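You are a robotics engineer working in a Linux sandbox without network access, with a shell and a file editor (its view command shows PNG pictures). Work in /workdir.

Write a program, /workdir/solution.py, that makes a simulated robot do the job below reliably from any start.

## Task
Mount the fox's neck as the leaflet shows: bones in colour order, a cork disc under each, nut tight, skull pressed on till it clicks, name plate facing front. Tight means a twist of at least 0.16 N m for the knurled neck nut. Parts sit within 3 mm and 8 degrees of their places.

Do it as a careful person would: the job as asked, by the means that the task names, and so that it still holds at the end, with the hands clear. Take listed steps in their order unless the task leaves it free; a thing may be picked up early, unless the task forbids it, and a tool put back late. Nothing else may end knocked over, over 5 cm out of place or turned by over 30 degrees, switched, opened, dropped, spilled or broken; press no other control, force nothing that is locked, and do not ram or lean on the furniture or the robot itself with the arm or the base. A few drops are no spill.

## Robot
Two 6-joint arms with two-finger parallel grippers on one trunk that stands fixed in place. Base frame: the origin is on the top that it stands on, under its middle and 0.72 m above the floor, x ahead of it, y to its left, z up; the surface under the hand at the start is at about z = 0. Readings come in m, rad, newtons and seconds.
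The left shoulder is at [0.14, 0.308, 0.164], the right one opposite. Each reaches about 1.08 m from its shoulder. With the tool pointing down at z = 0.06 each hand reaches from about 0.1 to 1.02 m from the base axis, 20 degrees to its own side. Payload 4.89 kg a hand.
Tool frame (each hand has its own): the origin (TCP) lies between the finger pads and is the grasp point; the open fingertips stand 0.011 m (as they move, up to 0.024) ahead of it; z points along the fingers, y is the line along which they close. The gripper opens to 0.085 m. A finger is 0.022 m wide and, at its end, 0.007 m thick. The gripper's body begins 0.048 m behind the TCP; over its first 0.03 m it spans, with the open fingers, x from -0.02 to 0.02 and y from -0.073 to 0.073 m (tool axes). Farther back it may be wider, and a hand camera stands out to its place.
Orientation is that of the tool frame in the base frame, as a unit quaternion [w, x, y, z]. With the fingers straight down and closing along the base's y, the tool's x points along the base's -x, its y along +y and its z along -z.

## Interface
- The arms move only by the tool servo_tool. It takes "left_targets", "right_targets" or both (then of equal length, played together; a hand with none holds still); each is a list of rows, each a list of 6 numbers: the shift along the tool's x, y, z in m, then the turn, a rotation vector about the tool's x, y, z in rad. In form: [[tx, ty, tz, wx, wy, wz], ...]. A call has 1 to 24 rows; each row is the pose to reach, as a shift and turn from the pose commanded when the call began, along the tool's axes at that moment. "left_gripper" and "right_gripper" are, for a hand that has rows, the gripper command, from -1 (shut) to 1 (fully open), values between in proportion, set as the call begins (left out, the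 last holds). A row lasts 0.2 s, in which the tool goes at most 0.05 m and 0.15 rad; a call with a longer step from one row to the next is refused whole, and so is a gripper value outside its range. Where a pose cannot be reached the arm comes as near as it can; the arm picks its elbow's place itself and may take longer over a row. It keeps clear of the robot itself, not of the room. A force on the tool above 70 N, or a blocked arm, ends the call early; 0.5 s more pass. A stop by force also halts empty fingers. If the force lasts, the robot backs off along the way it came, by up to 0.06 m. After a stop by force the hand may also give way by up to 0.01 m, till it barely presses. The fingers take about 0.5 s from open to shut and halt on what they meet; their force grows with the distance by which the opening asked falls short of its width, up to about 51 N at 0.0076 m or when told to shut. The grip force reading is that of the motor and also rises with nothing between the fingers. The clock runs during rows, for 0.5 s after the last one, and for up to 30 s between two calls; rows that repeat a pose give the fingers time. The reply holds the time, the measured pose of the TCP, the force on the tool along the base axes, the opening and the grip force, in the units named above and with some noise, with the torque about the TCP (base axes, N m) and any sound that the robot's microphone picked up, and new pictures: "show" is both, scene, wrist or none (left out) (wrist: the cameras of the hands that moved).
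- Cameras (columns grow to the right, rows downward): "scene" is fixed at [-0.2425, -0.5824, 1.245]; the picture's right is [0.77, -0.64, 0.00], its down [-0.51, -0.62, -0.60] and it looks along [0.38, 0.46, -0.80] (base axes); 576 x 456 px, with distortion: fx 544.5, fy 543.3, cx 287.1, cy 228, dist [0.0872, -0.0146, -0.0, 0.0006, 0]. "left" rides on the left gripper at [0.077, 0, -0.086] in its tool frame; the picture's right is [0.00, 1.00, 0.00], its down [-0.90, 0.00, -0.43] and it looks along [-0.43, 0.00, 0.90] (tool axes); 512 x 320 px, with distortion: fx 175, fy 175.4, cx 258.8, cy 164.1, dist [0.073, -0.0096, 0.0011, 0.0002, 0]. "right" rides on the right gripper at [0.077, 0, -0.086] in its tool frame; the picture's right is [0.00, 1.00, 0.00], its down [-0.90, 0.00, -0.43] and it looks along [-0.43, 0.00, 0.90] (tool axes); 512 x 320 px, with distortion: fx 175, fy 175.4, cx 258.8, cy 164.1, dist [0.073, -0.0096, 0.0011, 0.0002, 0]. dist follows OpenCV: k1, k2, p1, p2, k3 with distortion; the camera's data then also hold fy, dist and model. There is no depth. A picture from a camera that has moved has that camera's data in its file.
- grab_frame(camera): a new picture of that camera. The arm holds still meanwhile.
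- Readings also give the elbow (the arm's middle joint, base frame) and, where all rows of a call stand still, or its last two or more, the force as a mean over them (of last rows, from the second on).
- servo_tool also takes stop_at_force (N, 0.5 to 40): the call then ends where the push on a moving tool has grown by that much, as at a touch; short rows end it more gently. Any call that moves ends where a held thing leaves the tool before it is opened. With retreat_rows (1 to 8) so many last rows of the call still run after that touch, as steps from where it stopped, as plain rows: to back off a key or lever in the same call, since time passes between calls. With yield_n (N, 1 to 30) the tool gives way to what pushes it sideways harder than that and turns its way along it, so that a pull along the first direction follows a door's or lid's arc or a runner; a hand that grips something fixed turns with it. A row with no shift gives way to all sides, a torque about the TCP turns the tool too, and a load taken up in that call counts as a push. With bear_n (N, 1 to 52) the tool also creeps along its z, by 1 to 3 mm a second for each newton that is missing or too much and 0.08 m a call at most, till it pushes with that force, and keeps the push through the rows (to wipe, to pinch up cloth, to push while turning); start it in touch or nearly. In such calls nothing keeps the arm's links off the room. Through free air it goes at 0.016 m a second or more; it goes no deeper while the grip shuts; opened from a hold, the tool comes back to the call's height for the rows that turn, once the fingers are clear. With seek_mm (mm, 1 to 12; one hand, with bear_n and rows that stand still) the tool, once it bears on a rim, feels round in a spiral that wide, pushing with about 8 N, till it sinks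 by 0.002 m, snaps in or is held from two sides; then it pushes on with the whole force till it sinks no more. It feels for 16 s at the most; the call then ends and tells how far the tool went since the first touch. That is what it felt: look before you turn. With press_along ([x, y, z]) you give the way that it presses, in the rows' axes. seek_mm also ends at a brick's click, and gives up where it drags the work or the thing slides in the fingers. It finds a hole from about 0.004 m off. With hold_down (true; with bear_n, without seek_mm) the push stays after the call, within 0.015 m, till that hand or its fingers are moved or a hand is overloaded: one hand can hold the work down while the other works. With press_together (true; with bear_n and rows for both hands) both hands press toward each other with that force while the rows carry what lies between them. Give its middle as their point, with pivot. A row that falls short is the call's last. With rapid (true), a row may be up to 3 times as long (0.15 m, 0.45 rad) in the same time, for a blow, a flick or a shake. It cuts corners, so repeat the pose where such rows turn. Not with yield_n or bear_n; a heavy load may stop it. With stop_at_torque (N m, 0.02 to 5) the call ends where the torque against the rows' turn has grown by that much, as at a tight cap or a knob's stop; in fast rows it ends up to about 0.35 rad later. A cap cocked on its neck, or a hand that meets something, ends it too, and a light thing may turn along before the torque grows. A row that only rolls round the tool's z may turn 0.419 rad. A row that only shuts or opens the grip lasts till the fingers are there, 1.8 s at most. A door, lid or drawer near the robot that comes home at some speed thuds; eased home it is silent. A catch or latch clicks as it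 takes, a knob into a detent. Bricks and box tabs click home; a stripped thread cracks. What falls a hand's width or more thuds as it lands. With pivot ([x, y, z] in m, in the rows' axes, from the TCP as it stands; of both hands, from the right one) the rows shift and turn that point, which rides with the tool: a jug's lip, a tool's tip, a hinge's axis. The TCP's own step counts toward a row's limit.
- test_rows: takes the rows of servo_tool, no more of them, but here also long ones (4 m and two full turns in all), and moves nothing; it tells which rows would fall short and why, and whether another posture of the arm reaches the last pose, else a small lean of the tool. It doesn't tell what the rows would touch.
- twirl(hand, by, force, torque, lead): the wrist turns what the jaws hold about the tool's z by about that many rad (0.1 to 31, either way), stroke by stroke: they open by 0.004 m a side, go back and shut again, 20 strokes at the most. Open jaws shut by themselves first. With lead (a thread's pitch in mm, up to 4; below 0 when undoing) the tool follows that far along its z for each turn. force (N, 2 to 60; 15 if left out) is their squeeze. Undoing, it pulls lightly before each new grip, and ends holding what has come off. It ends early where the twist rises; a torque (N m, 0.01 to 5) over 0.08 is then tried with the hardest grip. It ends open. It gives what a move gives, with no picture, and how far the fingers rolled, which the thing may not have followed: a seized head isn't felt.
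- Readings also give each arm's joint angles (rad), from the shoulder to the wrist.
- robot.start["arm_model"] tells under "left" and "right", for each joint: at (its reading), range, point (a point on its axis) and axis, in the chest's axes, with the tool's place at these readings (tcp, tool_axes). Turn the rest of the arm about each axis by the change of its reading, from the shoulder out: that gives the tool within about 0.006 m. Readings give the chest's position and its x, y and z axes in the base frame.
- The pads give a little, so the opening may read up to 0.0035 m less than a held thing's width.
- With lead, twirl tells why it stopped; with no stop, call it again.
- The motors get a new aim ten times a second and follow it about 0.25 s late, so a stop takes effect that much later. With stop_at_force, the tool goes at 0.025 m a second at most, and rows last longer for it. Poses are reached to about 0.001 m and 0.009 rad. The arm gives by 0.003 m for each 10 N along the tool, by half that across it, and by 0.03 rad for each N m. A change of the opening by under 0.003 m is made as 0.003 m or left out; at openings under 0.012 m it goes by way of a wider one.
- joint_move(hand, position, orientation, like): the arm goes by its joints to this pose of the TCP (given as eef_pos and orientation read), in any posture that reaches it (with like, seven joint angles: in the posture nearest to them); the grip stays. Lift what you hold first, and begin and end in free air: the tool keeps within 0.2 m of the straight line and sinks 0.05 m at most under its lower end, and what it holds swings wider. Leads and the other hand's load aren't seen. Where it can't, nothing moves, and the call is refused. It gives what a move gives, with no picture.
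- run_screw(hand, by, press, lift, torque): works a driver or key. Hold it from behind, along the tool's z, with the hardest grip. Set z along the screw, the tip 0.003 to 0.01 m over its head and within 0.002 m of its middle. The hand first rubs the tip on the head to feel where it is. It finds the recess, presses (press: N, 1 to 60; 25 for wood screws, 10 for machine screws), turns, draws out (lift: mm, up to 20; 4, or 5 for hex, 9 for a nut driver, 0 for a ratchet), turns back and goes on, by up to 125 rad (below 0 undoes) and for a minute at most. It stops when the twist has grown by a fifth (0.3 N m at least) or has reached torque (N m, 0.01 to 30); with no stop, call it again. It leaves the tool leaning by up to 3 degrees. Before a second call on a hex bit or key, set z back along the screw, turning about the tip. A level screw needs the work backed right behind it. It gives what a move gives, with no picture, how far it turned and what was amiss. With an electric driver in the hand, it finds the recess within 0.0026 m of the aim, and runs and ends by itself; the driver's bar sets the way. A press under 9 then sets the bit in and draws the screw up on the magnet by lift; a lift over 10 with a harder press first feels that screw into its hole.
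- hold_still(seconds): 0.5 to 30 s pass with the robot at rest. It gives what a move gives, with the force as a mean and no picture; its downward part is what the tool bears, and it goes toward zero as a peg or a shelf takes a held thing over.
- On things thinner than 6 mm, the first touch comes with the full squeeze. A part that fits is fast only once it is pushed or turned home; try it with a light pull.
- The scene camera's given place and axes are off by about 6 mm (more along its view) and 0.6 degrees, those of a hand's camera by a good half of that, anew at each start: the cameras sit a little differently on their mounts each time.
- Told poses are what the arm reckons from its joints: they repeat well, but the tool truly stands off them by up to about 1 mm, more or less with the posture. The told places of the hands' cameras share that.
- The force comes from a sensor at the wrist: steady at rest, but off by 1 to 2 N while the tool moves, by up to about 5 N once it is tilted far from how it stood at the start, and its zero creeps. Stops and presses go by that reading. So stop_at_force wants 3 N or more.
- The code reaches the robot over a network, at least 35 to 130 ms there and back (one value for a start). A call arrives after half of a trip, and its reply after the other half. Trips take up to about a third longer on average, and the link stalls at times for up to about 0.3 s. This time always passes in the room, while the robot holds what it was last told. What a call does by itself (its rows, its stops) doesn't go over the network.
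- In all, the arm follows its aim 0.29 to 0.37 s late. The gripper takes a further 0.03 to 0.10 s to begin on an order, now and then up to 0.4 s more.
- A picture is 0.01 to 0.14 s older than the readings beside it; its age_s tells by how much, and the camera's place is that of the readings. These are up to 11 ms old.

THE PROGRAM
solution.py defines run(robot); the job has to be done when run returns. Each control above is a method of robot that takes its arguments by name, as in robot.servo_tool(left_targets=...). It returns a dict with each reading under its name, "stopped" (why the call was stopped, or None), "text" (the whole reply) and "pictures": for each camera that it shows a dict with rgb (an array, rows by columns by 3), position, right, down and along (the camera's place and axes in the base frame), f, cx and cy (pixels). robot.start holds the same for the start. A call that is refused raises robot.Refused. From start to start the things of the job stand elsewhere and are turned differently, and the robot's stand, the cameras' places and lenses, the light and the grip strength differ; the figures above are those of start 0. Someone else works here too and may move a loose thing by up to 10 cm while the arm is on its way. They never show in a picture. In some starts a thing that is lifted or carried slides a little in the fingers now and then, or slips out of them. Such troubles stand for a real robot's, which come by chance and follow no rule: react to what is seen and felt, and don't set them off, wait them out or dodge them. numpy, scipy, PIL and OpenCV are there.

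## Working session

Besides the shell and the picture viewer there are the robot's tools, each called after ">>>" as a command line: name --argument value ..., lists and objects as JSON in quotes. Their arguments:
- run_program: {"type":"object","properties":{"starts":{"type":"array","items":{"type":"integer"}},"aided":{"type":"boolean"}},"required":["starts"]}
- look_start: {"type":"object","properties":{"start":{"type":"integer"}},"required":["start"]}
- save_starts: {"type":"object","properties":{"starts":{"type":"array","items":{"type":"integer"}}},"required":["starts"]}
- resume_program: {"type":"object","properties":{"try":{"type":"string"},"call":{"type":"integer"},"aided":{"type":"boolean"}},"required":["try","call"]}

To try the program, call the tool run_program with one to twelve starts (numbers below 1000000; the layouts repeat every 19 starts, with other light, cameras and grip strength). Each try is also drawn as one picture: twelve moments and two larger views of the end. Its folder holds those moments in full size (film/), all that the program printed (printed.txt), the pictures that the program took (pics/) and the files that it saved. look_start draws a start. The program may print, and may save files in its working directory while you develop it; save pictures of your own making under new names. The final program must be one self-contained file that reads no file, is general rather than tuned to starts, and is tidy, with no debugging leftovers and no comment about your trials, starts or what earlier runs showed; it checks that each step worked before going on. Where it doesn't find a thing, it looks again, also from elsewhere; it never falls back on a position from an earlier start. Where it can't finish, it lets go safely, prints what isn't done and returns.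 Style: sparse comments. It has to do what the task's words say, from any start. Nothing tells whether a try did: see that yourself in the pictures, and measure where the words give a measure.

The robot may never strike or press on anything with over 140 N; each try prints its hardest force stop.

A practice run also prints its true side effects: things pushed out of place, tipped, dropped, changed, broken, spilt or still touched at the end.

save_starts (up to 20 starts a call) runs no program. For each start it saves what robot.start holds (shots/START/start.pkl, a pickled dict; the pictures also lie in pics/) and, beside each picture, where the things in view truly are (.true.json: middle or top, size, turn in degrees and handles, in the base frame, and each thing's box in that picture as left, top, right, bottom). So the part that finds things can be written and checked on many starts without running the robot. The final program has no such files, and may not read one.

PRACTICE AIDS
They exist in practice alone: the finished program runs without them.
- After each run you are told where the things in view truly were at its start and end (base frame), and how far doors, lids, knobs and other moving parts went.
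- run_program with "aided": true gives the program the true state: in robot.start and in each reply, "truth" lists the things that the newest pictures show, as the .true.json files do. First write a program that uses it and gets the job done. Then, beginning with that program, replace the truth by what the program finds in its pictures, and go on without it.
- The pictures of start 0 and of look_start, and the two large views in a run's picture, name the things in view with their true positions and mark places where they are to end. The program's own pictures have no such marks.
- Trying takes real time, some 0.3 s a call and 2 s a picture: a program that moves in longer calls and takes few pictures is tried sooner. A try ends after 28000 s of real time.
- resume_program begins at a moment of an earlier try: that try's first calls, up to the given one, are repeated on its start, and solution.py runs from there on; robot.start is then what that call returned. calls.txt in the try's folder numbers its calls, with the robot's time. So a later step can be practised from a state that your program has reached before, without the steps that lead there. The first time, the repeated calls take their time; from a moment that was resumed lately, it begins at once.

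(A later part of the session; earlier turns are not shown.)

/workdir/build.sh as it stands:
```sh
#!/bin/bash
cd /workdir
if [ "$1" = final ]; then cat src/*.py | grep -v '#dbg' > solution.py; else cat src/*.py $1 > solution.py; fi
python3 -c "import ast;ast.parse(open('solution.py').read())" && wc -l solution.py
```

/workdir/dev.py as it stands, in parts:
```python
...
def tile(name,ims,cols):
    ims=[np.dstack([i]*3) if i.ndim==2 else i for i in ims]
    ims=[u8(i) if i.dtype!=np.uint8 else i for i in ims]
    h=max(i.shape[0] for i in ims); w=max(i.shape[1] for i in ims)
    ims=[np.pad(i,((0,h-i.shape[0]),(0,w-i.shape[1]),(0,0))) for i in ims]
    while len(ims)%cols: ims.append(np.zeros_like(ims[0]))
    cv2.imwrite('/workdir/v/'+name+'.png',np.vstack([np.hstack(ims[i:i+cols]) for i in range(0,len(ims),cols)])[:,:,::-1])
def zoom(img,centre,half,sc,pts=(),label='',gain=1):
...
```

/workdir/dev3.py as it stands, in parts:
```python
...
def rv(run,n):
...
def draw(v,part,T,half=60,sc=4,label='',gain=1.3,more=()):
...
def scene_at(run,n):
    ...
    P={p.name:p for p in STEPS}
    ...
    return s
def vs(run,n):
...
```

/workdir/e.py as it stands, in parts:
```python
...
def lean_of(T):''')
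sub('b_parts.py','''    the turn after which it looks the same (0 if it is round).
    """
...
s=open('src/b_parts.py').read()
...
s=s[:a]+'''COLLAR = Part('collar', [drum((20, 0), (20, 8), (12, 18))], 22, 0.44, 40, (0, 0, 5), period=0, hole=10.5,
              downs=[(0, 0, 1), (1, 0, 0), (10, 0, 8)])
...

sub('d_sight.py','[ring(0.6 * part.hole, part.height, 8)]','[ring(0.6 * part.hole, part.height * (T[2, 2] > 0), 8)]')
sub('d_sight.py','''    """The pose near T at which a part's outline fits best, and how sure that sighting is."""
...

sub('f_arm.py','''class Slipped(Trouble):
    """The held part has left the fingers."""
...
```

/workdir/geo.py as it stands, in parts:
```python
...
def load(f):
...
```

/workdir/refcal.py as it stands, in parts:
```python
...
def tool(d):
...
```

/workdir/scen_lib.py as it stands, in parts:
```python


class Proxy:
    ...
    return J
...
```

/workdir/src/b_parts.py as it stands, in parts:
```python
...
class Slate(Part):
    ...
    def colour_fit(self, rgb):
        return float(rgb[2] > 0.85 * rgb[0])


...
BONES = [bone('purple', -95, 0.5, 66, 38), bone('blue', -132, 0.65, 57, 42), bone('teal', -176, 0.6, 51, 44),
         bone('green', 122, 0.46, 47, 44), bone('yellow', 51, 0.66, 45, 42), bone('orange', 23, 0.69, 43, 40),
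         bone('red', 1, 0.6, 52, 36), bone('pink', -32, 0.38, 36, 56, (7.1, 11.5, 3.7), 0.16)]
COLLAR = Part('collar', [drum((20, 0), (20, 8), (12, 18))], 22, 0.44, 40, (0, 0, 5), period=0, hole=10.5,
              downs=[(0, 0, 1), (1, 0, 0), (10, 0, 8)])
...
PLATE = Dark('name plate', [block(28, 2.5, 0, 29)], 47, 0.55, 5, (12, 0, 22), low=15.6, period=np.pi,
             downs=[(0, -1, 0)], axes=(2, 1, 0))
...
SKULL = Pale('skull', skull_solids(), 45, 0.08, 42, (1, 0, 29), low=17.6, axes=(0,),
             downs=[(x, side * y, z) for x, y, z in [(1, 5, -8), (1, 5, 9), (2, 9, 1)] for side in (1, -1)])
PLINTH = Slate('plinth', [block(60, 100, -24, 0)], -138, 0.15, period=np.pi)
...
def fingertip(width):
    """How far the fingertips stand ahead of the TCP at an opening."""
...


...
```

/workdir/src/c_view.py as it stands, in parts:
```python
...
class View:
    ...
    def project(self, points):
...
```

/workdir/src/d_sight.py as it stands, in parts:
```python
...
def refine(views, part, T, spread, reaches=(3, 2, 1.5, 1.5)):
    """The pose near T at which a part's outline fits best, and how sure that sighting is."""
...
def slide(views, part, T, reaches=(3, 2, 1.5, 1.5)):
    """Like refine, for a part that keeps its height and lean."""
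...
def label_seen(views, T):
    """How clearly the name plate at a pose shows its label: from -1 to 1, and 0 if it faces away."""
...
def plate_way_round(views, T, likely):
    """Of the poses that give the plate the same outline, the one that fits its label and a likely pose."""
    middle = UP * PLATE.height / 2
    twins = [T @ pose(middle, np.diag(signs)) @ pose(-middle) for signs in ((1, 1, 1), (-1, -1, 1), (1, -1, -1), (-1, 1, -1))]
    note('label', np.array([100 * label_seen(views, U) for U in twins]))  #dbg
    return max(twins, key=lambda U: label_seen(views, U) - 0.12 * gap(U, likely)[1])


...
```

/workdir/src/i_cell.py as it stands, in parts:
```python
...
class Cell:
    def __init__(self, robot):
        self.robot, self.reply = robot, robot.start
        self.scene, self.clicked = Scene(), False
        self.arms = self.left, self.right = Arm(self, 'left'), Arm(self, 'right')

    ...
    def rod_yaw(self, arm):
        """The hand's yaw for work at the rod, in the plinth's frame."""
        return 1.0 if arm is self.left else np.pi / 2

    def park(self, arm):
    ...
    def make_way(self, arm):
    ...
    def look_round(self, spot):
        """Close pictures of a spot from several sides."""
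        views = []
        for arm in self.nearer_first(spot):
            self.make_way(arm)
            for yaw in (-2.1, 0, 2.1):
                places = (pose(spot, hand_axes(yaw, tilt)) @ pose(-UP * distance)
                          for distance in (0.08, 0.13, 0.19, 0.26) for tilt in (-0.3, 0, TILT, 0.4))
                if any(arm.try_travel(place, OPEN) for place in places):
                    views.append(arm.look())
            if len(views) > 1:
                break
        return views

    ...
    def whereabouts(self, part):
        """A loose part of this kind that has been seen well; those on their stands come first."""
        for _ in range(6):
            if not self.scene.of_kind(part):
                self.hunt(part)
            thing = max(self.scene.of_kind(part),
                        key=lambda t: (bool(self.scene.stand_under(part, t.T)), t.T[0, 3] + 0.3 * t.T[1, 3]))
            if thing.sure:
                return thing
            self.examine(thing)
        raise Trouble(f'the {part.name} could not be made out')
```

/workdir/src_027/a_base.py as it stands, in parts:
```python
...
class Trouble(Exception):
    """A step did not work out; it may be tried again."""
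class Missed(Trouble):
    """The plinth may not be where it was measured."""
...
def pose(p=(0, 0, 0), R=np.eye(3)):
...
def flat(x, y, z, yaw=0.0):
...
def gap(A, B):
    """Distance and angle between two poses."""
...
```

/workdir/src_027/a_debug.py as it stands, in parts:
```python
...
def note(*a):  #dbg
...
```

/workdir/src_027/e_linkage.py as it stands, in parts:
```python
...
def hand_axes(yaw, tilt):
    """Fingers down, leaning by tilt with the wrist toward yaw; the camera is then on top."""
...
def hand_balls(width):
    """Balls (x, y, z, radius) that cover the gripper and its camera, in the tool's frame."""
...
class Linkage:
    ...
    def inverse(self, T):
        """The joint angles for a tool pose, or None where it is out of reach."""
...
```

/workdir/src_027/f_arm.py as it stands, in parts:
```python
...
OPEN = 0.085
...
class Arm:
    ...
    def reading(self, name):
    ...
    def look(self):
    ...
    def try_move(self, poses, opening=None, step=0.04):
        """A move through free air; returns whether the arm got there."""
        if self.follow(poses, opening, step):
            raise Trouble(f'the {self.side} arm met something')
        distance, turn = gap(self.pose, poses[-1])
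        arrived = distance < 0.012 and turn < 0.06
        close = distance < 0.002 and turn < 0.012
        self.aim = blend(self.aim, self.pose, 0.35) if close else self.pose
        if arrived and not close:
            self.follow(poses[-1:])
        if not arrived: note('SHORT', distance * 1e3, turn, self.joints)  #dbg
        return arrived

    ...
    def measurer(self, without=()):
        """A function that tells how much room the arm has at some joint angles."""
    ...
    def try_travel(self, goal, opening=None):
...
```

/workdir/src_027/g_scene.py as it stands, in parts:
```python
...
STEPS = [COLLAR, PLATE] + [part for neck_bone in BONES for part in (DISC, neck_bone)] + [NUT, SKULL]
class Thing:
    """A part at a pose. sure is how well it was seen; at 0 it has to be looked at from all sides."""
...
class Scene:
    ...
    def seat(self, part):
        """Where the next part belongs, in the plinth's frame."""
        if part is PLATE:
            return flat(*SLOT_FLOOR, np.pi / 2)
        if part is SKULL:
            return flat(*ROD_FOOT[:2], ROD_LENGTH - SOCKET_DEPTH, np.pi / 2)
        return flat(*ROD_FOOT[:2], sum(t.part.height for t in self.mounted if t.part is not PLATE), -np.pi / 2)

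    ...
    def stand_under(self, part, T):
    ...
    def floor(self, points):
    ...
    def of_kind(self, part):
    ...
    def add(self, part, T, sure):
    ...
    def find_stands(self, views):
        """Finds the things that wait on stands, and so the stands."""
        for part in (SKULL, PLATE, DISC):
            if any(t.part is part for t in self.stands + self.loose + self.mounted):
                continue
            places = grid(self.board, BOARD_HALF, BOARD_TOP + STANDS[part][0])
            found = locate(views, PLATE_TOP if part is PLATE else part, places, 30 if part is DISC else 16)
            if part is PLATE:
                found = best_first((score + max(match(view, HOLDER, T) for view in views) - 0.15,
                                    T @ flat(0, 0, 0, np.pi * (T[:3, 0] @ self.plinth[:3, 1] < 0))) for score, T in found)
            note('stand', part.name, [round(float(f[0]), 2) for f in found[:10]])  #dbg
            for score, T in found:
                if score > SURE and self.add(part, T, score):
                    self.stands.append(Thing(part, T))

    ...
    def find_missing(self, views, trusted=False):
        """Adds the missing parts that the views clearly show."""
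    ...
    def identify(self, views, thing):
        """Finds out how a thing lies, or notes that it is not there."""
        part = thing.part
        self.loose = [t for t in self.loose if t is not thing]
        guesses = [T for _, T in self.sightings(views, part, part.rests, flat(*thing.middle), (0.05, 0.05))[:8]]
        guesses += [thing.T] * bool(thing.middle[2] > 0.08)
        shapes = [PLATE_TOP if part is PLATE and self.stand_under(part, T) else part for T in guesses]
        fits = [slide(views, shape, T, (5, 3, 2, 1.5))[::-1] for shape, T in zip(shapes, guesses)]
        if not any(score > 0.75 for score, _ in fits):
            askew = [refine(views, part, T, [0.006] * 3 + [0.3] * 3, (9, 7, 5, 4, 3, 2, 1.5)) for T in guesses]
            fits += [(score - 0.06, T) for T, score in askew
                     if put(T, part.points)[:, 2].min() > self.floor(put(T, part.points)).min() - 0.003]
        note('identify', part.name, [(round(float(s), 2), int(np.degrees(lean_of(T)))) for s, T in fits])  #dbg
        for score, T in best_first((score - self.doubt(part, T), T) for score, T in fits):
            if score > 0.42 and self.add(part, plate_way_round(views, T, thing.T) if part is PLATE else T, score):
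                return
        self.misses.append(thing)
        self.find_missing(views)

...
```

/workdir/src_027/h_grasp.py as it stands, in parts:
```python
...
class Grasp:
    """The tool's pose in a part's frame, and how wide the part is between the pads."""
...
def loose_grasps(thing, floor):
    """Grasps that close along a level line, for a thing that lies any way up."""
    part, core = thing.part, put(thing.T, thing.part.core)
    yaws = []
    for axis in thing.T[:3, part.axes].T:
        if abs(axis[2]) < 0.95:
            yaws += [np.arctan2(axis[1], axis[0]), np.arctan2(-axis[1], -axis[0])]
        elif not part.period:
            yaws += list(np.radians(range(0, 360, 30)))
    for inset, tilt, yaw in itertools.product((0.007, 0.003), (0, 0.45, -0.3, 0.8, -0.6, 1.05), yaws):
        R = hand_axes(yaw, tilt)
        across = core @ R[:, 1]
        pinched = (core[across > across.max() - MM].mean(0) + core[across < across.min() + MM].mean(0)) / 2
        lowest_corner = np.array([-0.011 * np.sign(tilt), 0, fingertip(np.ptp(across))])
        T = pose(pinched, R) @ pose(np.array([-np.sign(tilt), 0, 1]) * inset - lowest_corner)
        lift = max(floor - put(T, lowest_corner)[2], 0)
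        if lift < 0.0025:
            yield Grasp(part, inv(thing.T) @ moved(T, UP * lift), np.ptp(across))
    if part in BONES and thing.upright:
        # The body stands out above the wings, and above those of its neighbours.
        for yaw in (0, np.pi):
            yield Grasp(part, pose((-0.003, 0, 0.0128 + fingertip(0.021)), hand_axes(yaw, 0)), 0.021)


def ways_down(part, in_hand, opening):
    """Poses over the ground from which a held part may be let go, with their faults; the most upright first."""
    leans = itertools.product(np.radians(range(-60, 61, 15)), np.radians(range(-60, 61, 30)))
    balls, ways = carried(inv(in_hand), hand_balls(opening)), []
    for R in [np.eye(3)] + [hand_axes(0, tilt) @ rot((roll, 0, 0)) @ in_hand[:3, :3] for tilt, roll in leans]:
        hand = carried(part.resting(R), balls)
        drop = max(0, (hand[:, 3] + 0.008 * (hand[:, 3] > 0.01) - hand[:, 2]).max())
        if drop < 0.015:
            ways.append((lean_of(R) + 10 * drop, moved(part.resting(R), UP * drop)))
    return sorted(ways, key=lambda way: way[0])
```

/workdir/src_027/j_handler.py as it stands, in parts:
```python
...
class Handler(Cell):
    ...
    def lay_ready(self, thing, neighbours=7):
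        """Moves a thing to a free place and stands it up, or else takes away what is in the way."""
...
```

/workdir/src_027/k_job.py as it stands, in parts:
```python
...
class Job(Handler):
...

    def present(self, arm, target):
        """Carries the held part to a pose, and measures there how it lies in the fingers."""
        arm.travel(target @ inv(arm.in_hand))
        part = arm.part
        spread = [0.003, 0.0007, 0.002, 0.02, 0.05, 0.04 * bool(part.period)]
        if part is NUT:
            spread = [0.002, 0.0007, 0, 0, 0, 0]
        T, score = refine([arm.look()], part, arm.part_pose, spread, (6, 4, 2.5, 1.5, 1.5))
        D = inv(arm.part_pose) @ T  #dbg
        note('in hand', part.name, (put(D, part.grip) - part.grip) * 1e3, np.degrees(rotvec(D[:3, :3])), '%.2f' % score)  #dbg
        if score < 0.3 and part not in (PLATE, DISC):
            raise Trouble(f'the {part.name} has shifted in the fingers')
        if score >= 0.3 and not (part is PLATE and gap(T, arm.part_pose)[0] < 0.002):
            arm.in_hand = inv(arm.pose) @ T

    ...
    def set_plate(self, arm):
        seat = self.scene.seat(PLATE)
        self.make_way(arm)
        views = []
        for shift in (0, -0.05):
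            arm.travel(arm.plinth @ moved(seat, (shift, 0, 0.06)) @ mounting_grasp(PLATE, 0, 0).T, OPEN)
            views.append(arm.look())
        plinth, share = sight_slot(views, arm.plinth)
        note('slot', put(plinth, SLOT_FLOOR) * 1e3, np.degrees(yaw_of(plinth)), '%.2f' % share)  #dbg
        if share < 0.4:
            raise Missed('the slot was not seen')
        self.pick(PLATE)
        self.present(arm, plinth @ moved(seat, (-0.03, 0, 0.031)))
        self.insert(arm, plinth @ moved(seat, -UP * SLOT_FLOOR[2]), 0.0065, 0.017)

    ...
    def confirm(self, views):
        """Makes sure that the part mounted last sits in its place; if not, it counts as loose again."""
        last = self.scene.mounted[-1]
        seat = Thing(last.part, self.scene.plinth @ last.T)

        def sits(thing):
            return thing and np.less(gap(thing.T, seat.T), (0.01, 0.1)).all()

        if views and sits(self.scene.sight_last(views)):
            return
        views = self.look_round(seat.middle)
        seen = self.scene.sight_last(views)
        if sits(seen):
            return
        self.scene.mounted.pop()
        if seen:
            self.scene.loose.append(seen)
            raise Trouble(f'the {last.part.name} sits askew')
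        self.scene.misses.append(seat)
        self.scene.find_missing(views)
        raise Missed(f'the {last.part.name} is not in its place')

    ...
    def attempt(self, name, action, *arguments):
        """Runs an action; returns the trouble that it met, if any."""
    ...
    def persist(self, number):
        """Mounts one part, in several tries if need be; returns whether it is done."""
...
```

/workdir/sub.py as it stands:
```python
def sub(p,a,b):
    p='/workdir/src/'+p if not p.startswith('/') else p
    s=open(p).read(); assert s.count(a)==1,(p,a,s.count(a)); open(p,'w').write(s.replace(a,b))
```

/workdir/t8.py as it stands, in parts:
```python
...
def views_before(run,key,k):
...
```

```bash
cd /workdir && python3 - <<'E'
from sub import sub
sub('b_parts.py','''        return float(rgb[2] > 0.85 * rgb[0])
''','''        return 1.0
''')
sub('f_arm.py',"raise Trouble(f'the {self.side} arm met something')","raise Missed(f'the {self.side} arm met something')")
sub('k_job.py','''        part = arm.part
        spread = [0.003, 0.0007,''','''        part, views = arm.part, [arm.look()]
        if part is not SKULL:
            self.check_plinth(arm, views)
        spread = [0.003, 0.0007,''')
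sub('k_job.py','refine([arm.look()], part, arm.part_pose','refine(views, part, arm.part_pose')
sub('k_job.py','''    def present(self, arm, target):
''','''    def check_plinth(self, arm, views):
        """Calls for a new survey, once for each step, if the plinth does not show where it stood."""
        T, score = slide(views, PLINTH, arm.plinth, (6, 4, 3, 2))
        note('plinth %.2f %.1f' % (score, gap(T, arm.plinth)[0] * 1e3))  #dbg
        if (score < 0.25 or gap(T, arm.plinth)[0] > 0.007) and self.doubted_at != len(self.scene.mounted):
            self.doubted_at = len(self.scene.mounted)
            raise Missed('the plinth is not where it stood')

    def present(self, arm, target):
''')
sub('i_cell.py','self.scene, self.clicked = Scene(), False','self.scene, self.clicked, self.doubted_at = Scene(), False, None')
sub('k_job.py','''        seat = self.scene.seat(PLATE)
        self.make_way(arm)
''','''        seat, plate = self.scene.seat(PLATE), self.whereabouts(PLATE)
        if not plate.upright:
            self.lay_ready(plate)
        self.make_way(arm)
''')
sub('i_cell.py','''            self.make_way(arm)
            for yaw in (-2.1, 0, 2.1):
''','''            self.make_way(arm)
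            room, hand = arm.measurer(), hand_balls(OPEN)
            for yaw in (-2.1, 0, 2.1):
''')
sub('i_cell.py','if any(arm.try_travel(place, OPEN) for place in places):','if any(room(arm.linkage.inverse(place), hand) > 0.01 and arm.try_travel(place, OPEN) for place in places):')
sub('i_cell.py','''        """A loose part of this kind that has been seen well; those on their stands come first."""
''','''        """A loose part of this kind that has been seen well: first one on the plinth, then those on stands."""
''')
sub('i_cell.py','''            thing = max(self.scene.of_kind(part),
                        key=lambda t: (bool(self.scene.stand_under(part, t.T)), t.T[0, 3] + 0.3 * t.T[1, 3]))
''','''            thing = max(self.scene.of_kind(part), key=lambda t: (
                self.scene.floor(t.middle), bool(self.scene.stand_under(part, t.T)), t.T[0, 3] + 0.3 * t.T[1, 3]))
''')
E
grep -E '^(DROP|TROUBLE|lay ready|take (collar|skull)|put down)|left the tool' runs/027_start105/log.txt | cut -c1-120 | head -24; echo;  grep -E '^(DROP sk|take skull)|left the tool' runs/027_start111/log.txt | cut -c1-120 | head; grep -n -m1 -B2 -A4 DROP runs/027_start108/log.txt | cut -c1-100; grep -n 'view v03[0-9]' runs/027_start108/log.txt | tr '\n' ' '; sed -n '283,290p' runs/027_start108/log.txt | cut -c1-60
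```

```text
take collar [371.9 422.2   9. ] [0. 0. 0.] yaw 0.60 tilt 0.87
DROP collar [372.2 422.2  59.4]
TROUBLE it slipped out of the fingers 
lay ready collar left of 69 width 40.0
take collar [371.8 421.7  18. ] [  0. 180.   0.] yaw 1.05 tilt 1.05
put down collar [418.8 398.6  30.8] yaw 52 lean 72
lay ready collar left of 123 width 40.0
take collar [412.7 415.3  27. ] [  0. 180.   0.] yaw 1.57 tilt 1.05
put down collar [418.8 398.6  30.6] yaw 52 lean 72
lay ready collar left of 148 width 40.0
take collar [427.2 360.7  27. ] [  0. 180.   0.] yaw 1.57 tilt 1.05
put down collar [418.8 398.6  30.3] yaw 52 lean 72
 264.0 l 11 P [419.2 398.7  90.2] e [ 0.4  0.2 -0.2] F [-1.3  0.3  1.8] w 33.2 head pan, tilt: [-0.061, 1.04] stopped in
TROUBLE it slipped out of the fingers 
take collar [390.  401.2   9. ] [0. 0. 0.] yaw 0.86 tilt 0.87
 293.9 l 8 P [389.6 400.7  69.1] e [-0.3  0.1  0.1] F [-0.8  0.6  1. ] w 33.6 head pan, tilt: [-0.061, 1.04] stopped in 
TROUBLE it slipped out of the fingers 
take collar [390.4 401.    9. ] [0. 0. 0.] yaw 0.86 tilt 0.87
DROP teal bone [ 460.9 -152.3  118. ]
TROUBLE it slipped out of the fingers 
 833.9 l 17 P [280.6 254.1 273. ] e [-14.3 165.9   1.3] F [ 0.3 -0.5 -0.1] w 16.4 head pan, tilt: [-0.061, 1.04] heard: 
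TROUBLE it slipped out of the fingers 
lay ready red bone right of 21 width 35.3
lay ready cork disc left of 15 width 24.3

take skull [431.2 139.9  11. ] [-0.1 -0.6 90.4] yaw -1.56 tilt 0.00
DROP skull [430.6 139.9  34.6]
take skull [424.9 139.   11.1] [-0.   0.2 87.3] yaw -1.62 tilt -0.00
1341.9 l 10 P [414.7 131.8 189.1] e [113.6  52.8 -88.1] F [ 0.4  0.4 -0.9] w 35.5 heard: thud stopped in row 4 (left han
take skull [424.2  95.7   8.4] [ 1.6 -1.6 90.7] yaw -1.56 tilt 0.04
276-in hand name plate [-0.9  0.  -0.4] [ 0.2 -0.7  0.1] 0.77
277- 342.9 l 1 P [223.7 109.7  54.6] e [ 0.1 -0.4  0.2] F [-1.2  0.3 -0.3] w 4.9
278:DROP name plate [223.7 109.7  54.6]
279- 344.0 l 2 T [238.8 121.7  94.1] e [ 0.2 -0.3  0.2] F [ 0.1 -0.3 -0.3] w 12.8
280- 345.3 l 2 T [238.8 121.7  94.1] e [ 0.2 -0.3  0.2] F [ 0.   0.1 -0.3] w 0.0
281-TROUBLE it slipped out of the fingers 
282-STEP 1 name plate
257:   view v030 260:   view v031 262:   view v032 264:   view v033 275:   view v034 284:   view v035 287:   view v036 290:   view v037 300:   view v038 302:   view v039  348.4 l 9 T [257.5 130.1 115.3] e [ 0.1 -0.   0.4] F [-0.9 
   view v035
 352.8 l 17 T [227.1 114.3 109.7] e [ 0.2 -0.6 -0.1] F [ 0.7
 354.5 l 5 T [221.5 109.3 114.5] e [-0.3 -0.4 -0.4] F [0.2 1
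   view v036
 359.3 l 19 T [242.2 109.3 219.2] e [ 0.6 -0.4  0.4] F [-0.2
 361.4 l 7 T [245.2 109.3 118.6] e [-0.2 -0.4  0.1] F [0.  0
   view v037
```

```bash
cd /workdir && python3 - <<'E'
from sub import sub
sub('h_grasp.py','        if drop < 0.015:','        if drop < (0.035 if part is COLLAR else 0.015):')
E
cat >> scen_lib.py <<'E'
def restore_view(robot, layout, run, n):
    J = Job(Proxy(robot, layout)); ld = lambda k: pickle.load(open(f'/workdir/runs/{run}/v{k:03d}.pkl', 'rb')); d = ld(n)['scene']; s = J.scene
    s.board, s.plinth = d['board'], d['plinth']; P = {p.name: p for p in STEPS}
    for k in ('loose', 'stands', 'mounted', 'misses'): setattr(s, k, [Thing(P[a], T, u) for a, T, u in d[k]])
    for a in J.arms:
        x = next(v for v in map(ld, range(n, n + 40)) if v['hand'] == a.side)
        a.mount, a.board_colour, a.plinth = x['mount'], x['colour'], x['plinth']; a.opening = min(float(a.reading('gripper_width')), OPEN)
    return J
E
cat > scen2.py <<'E'
def run(robot):
    J = restore_view(robot, 13, '027_start108', 35)
    for n in (1, 2, 3):
        if not J.persist(n): break
    [J.attempt("park", J.park, a) for a in J.arms]
E
./build.sh "scen_lib.py scen2.py"; grep -E ' 34[45]\.[0-9] s' runs/027_start108/calls.txt; python3 -c "
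from dev3 import *
print([t for t in rv('027_start108',36).d['truth'] if 'plate' in t['name']])"
```

```text
2027 solution.py
186 344.0 s servo_tool
187 345.3 s servo_tool
[]
```

>>> resume_program --try "027_start108" --call 187 --aided true

```text
start 108: the program ran to its end; ended at 1018 s after 273 calls; force stops 0; side effects: none; picture: runs/028_start108/film.png
truly, at the start (base frame, m): slate plinth middle [0.29, 0.11, 0.126], turned -90.0 degrees; wooden collar middle [0.333, 0.4, 0.018], turned -108.0 degrees; cork disc middle [0.22, 0.275, 0.02], turned -90.0 degrees; purple neck bone middle [0.367, -0.401, 0.018], turned -90.0 degrees; cork disc middle [0.22, 0.335, 0.02], turned -90.0 degrees; blue neck bone middle [0.291, -0.308, 0.018], turned -90.0 degrees; cork disc middle [0.22, 0.395, 0.02], turned -90.0 degrees; teal neck bone middle [0.443, -0.305, 0.018], turned -90.0 degrees; cork disc middle [0.28, 0.275, 0.02], turned -90.0 degrees; green neck bone middle [0.215, -0.303, 0.018], turned -90.0 degrees; cork disc middle [0.28, 0.335, 0.02], turned -90.0 degrees; yellow neck bone middle [0.373, -0.312, 0.018], turned -10.0 degrees; cork disc middle [0.28, 0.395, 0.02], turned -90.0 degrees; orange neck bone middle [0.215, -0.389, 0.018], turned -90.0 degrees; cork disc middle [0.34, 0.275, 0.02], turned -90.0 degrees; red neck bone middle [0.215, -0.206, 0.018], turned -90.0 degrees
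truly, at the end (base frame, m): slate plinth middle [0.29, 0.11, 0.126], turned -90.0 degrees; wooden collar middle [0.301, 0.08, 0.042], turned -89.0 degrees; cork disc middle [0.22, 0.275, 0.02], turned -90.0 degrees; purple neck bone middle [0.367, -0.401, 0.018], turned -90.0 degrees; cork disc middle [0.22, 0.335, 0.02], turned -90.0 degrees; blue neck bone middle [0.291, -0.308, 0.018], turned -90.0 degrees; cork disc middle [0.22, 0.395, 0.02], turned -90.0 degrees; teal neck bone middle [0.443, -0.305, 0.018], turned -90.0 degrees; cork disc middle [0.28, 0.275, 0.02], turned -90.0 degrees; green neck bone middle [0.215, -0.303, 0.018], turned -90.0 degrees; cork disc middle [0.28, 0.335, 0.02], turned -90.0 degrees; yellow neck bone middle [0.373, -0.312, 0.018], turned -10.0 degrees; cork disc middle [0.28, 0.395, 0.02], turned -90.0 degrees; orange neck bone middle [0.215, -0.389, 0.018], turned -90.0 degrees; cork disc middle [0.34, 0.275, 0.02], turned -90.0 degrees; red neck bone middle [0.215, -0.206, 0.018], turned -90.0 degrees
name plate: the name plate is not in its place
name plate: the name plate was not found
name plate: the name plate lies where no hand gets at it
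name plate: the name plate lies where no hand gets at it
name plate: the name plate lies where no hand gets at it
name plate: the name plate lies where no hand gets at it
name plate: the name plate lies where no hand gets at it
```

```bash
cd /workdir && grep -E '^(calibrated|leads|identify|found|label|stand|TROUBLE)' runs/028_start108/log.txt | sed -e 's/array//g' | cut -c1-170 | head -22; cat > t21.py <<'E'
from t8 import *
run='028_start108'; ims=[]
ns=views_before(run,'found name plate',3)[0]
for n in [1,2,3]+ns:
    v=vs(run,n); ims.append(zoom(v.rgb,v.project([.215,.11,.025]),45,3,label=str(n),gain=1.6))
for n in range(1,60):
    t=[t for t in rv(run,n).d['truth'] if 'plate' in t['name']]
    if t: print(t); break
tile('c',ims,6)
E
python3 t21.py | head
```

```text
label at seat -0.53
TROUBLE the name plate is not in its place 
calibrated right [-0.  -1.6 -0.2  0.9  6.1 -3.4] [299.9  79.5  32.9] 0.88
calibrated left [ -0.7  -6.    4.2  -7.9   2.1 -10.9] [299.6  79.6  32.9] 0.70
leads [(0.51, ([ 378. , -323.2,   11.5])), (0.48, ([211.3, 112.9,   9. ])), (0.44, ([138.1, 377.7,   0. ])), (0.41, ([225.6, 120.7,  33. ])), (0.38, ([353.4, 107.5,  33. 
identify name plate []
identify name plate [(0.3, 0), (0.33, 0), (0.33, 90), (0.33, 90), (0.36, 0), (0.29, 90), (0.37, 90), (0.25, 0), (0.16, 14), (0.22, 99), (-0.06, 107)]
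identify name plate [(0.32, 90), (0.31, 0), (0.35, 90), (0.25, 0), (0.26, 90), (0.3, 90), (0.35, 90), (0.27, 0), (0.26, 89), (0.29, 94), (0.24, 1)]
leads [(0.41, ([246.2, 110.9,   9. ])), (0.38, ([ 371.6, -298.3,    9. ])), (0.37, ([ 379.8, -325.2,   11.5])), (0.35, ([244.2, 109.4,  33. ])), (0.35, ([353.1, 142.1,   
identify name plate [(0.3, 0), (0.44, 0), (0.32, 90), (0.26, 90), (0.17, 0), (0.26, 90), (0.25, 90), (0.15, 0), (0.32, 20), (0.33, 95), (0.1, 0), (0.21, 80), (0.28, 106),
identify name plate []
identify name plate []
TROUBLE the name plate was not found 
leads [(0.39, ([ 131., -407.,    0.])), (0.38, ([216.4, 110. ,   9. ])), (0.34, ([264.1,   2.8,   9. ])), (0.33, ([226.8,  84.8,  33. ])), (0.33, ([352.3, 138.3,   9. ]))
identify name plate [(0.23, 0), (0.33, 90), (0.35, 90), (0.35, 90), (0.24, 0), (0.18, 0), (0.26, 0), (0.18, 0)]
identify name plate [(0.5, 0), (0.34, 0), (0.29, 0), (0.29, 90), (0.37, 90), (0.37, 90), (0.19, 0), (0.25, 90), (0.14, 14), (0.06, 76), (0.11, 100), (0.26, 12), (0.14, 10
identify name plate [(0.35, 0), (0.32, 0), (0.29, 0), (0.27, 90), (0.28, 90), (0.2, 0), (0.22, 8), (0.29, 59), (0.13, 14)]
leads [(0.34, ([352.4, 147.4,   9. ])), (0.34, ([352.7, 124.9,   9. ])), (0.33, ([244.8, 109.5,  33. ])), (0.32, ([ 73.2, 486.7,   2.5])), (0.31, ([ 115.6, -370.4,   -0. 
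identify name plate [(0.43, 0), (0.46, 0), (0.43, 0), (0.46, 0), (0.39, 0), (0.28, 90), (0.25, 90), (0.24, 90), (0.26, 22), (0.27, 21), (0.39, 3), (0.34, 2), (0.21, 86), 
label [-93.5 -94.3 -93.9 -92.2]
found name plate [354.5  77.7   9. ] yaw 90 lean 0 sure 0.46
TROUBLE the name plate lies where no hand gets at it 
```

View /workdir/v/c.png

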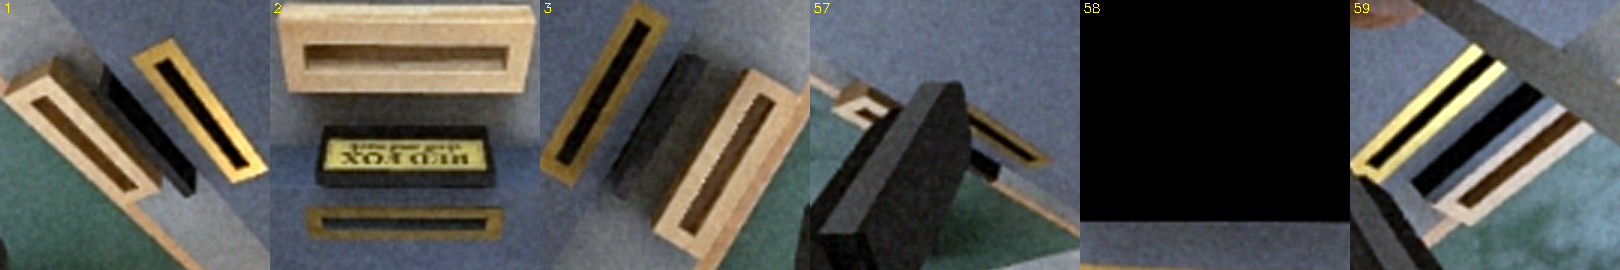

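```bash
cd /workdir && python3 - <<'E'
from sub import sub
sub('g_scene.py','''        note('identify', part.name''','''        if part is PLATE:
            fits = [(score, plate_way_round(views, T, thing.T)) for score, T in fits]
            fits = [(score + 0.3 * label_seen(views, T), T) for score, T in fits]
        note('identify', part.name''')
sub('g_scene.py','self.add(part, plate_way_round(views, T, thing.T) if part is PLATE else T, score)','self.add(part, T, score)')
sub('d_sight.py','''    note('label', np.array([100 * label_seen(views, U) for U in twins]))  #dbg
''','')
sub('k_job.py','''        self.scene.misses.append(seat)
        self.scene.find_missing(views)
''','''        self.scene.identify(views, seat)
''')
sub('h_grasp.py','(0, 0.45, -0.3, 0.8, -0.6, 1.05)','(0, 0.45, -0.3, 0.8, -0.6, 1.05, 0.05, -0.05)')
sub('h_grasp.py','''    if part in BONES and thing.upright:
        # The body stands out above the wings, and above those of its neighbours.
        for yaw in (0, np.pi):
            yield Grasp(part, pose((-0.003, 0, 0.0128 + fingertip(0.021)), hand_axes(yaw, 0)), 0.021)
''','''    if part in BONES + [PLATE] and thing.upright:
        # A bone's body stands out above all wings, and the plate's top above the plinth.
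        x, z, width = (0, 0.025, part.width) if part is PLATE else (-0.003, 0.0128, 0.021)
        for yaw in (0, np.pi):
            yield Grasp(part, pose((x, 0, z + fingertip(width)), hand_axes(yaw, 0)), width)
''')
E
cat > t25.py <<'E'
from t8 import *
import dev,sys,glob
out=[]
dev.note=lambda *a: out.append(a)
ims=[]
for d in sorted(glob.glob('runs/02[78]*')):
    run=d[5:]; sets=views_before(run,'identify name plate',3)
    if run=='028_start108': sets=[[1,2,3]]+sets[:12]
    for ns in sets:
        V=[vs(run,n) for n in ns]; sc=scene_at(run,ns[-1]); sc.misses=[]; sc.mounted=[t for t in sc.mounted if t.part is not PLATE]; sc.loose=[t for t in sc.loose if t.part is not PLATE]
        A=sum(np.eye(3)-np.outer(v.tool[:3,2],v.tool[:3,2]) for v in V)+1e-4*np.diag([0,0,1]); b=sum((np.eye(3)-np.outer(v.tool[:3,2],v.tool[:3,2]))@v.tool[:3,3] for v in V); p=np.linalg.solve(A,b)
        out.clear(); sc.identify(V,Thing(PLATE,flat(p[0],p[1],.009,np.pi/2),0))
        f=sc.of_kind(PLATE); print(run[-3:],ns[0],(p[:2]*1e3).round(),sorted(out[0][2])[::-1][:3],f and (f[0].T[:3,3]*1e3).round())
        if f: ims+=[draw(v,PLATE,f[0].T,45,2,f'{run[-3:]} {ns[0]}',1.6) for v in V]
tile('c',ims,9)
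E
python3 t25.py | cut -c1-150 | head -24
```

```text
104 21 [192. 110.] [(0.74, 0), (0.68, 3), (0.68, 3)] [192. 110.  14.]
108 1 [246. 110.] [(0.82, 0), (0.66, 10), (0.41, 90)] [224. 110.   9.]
108 18 [ 374. -309.] [] []
108 21 [212. 113.] [(0.52, 0), (0.45, 90), (0.45, 90)] [219. 111.   9.]
108 24 [137. 378.] [(0.35, 90), (0.35, 90), (0.34, 90)] []
108 31 [246. 111.] [(0.7, 0), (0.46, 0), (0.44, 20)] [223. 110.   9.]
108 34 [ 372. -298.] [(0.42, 90)] [ 372. -294.   12.]
108 37 [ 375. -311.] [] []
108 44 [ 131. -407.] [(0.35, 90), (0.33, 90), (0.25, 0)] []
108 47 [216. 110.] [(0.78, 0), (0.51, 180), (0.4, 0)] [223. 110.   9.]
108 50 [264.   3.] [(0.34, 0), (0.29, 90), (0.29, 59)] []
108 57 [353. 148.] [(0.28, 90), (0.28, 90), (0.25, 90)] []
108 62 [354.  78.] [(0.43, 0), (0.36, 90), (0.34, 90)] [356.  54.   9.]
108 70 [352.  54.] [(0.47, 0), (0.35, 90), (0.35, 90)] [355.  57.   9.]
```

View /workdir/v/c.png

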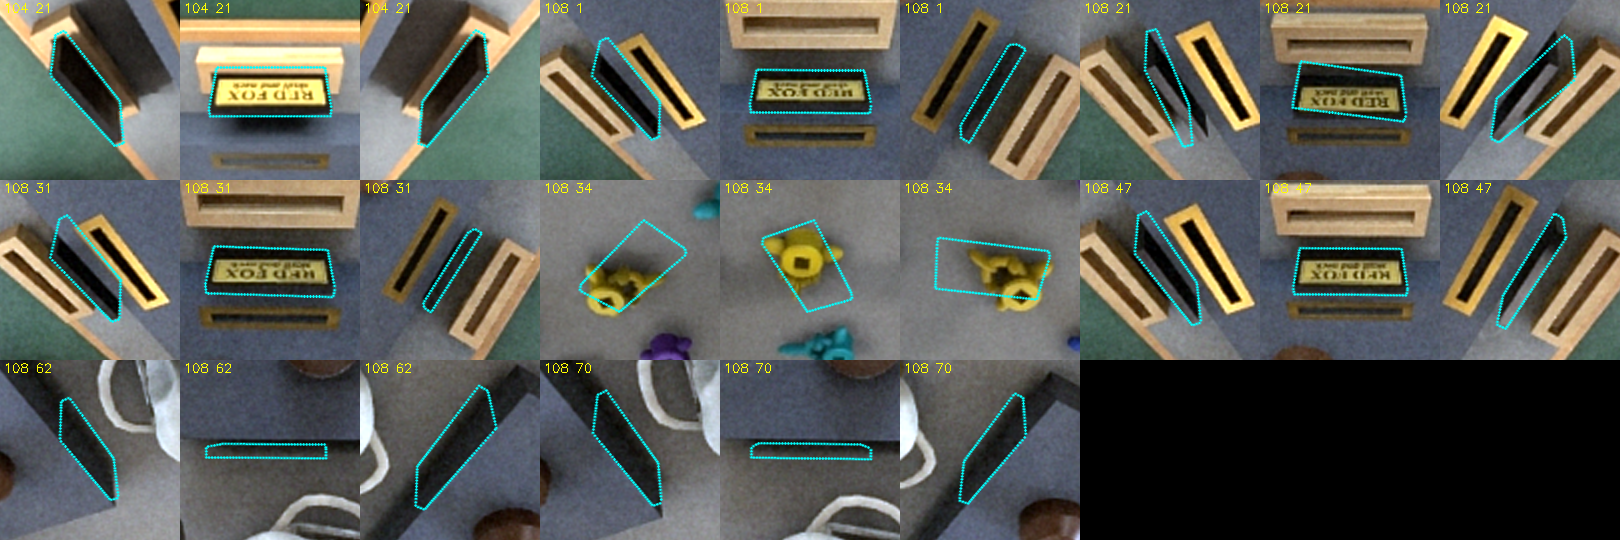

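```bash
cd /workdir && ls | head -80 && wc -l src/*.py && cat build.sh
```

```text
body.py
build.sh
chk.sh
crop.py
dev.py
dev2.py
dev3.py
e.py
fing.py
geo.py
geofit.py
kin.py
l2.sh
layouts.py
lg.sh
lib0.py
lib1.py
lib2.py
lib3.py
mock.py
o1.txt
o2.txt
o3.txt
o4.txt
pics
refcal.pkl
refcal.py
refcal2.pkl
runs
scen1.py
scen2.py
scen3.py
scen_lib.py
shots
show.py
skullfit.py
solution.py
src
src_016
src_024
src_025
src_027
src_mid
st.py
start0
sub.py
sum22.py
t.py
t10.py
t11.py
t12.py
t13.py
t14.py
t15.py
t16.py
t17.py
t18.py
t19.py
t2.py
t20.py
t21.py
t22.py
t23.py
t24.py
t25.py
t3.py
t4.py
t5.py
t6.py
t7.py
t8.py
t9.py
v
   92 src/a_base.py
   20 src/a_debug.py
  198 src/b_parts.py
  168 src/c_view.py
  248 src/d_sight.py
  170 src/e_linkage.py
  213 src/f_arm.py
  212 src/g_scene.py
   58 src/h_grasp.py
  140 src/i_cell.py
  170 src/j_handler.py
  309 src/k_job.py
 1998 total
#!/bin/bash
cd /workdir
if [ "$1" = final ]; then cat src/*.py | grep -v '#dbg' > solution.py; else cat src/*.py $1 > solution.py; fi
python3 -c "import ast;ast.parse(open('solution.py').read())" && wc -l solution.py
```

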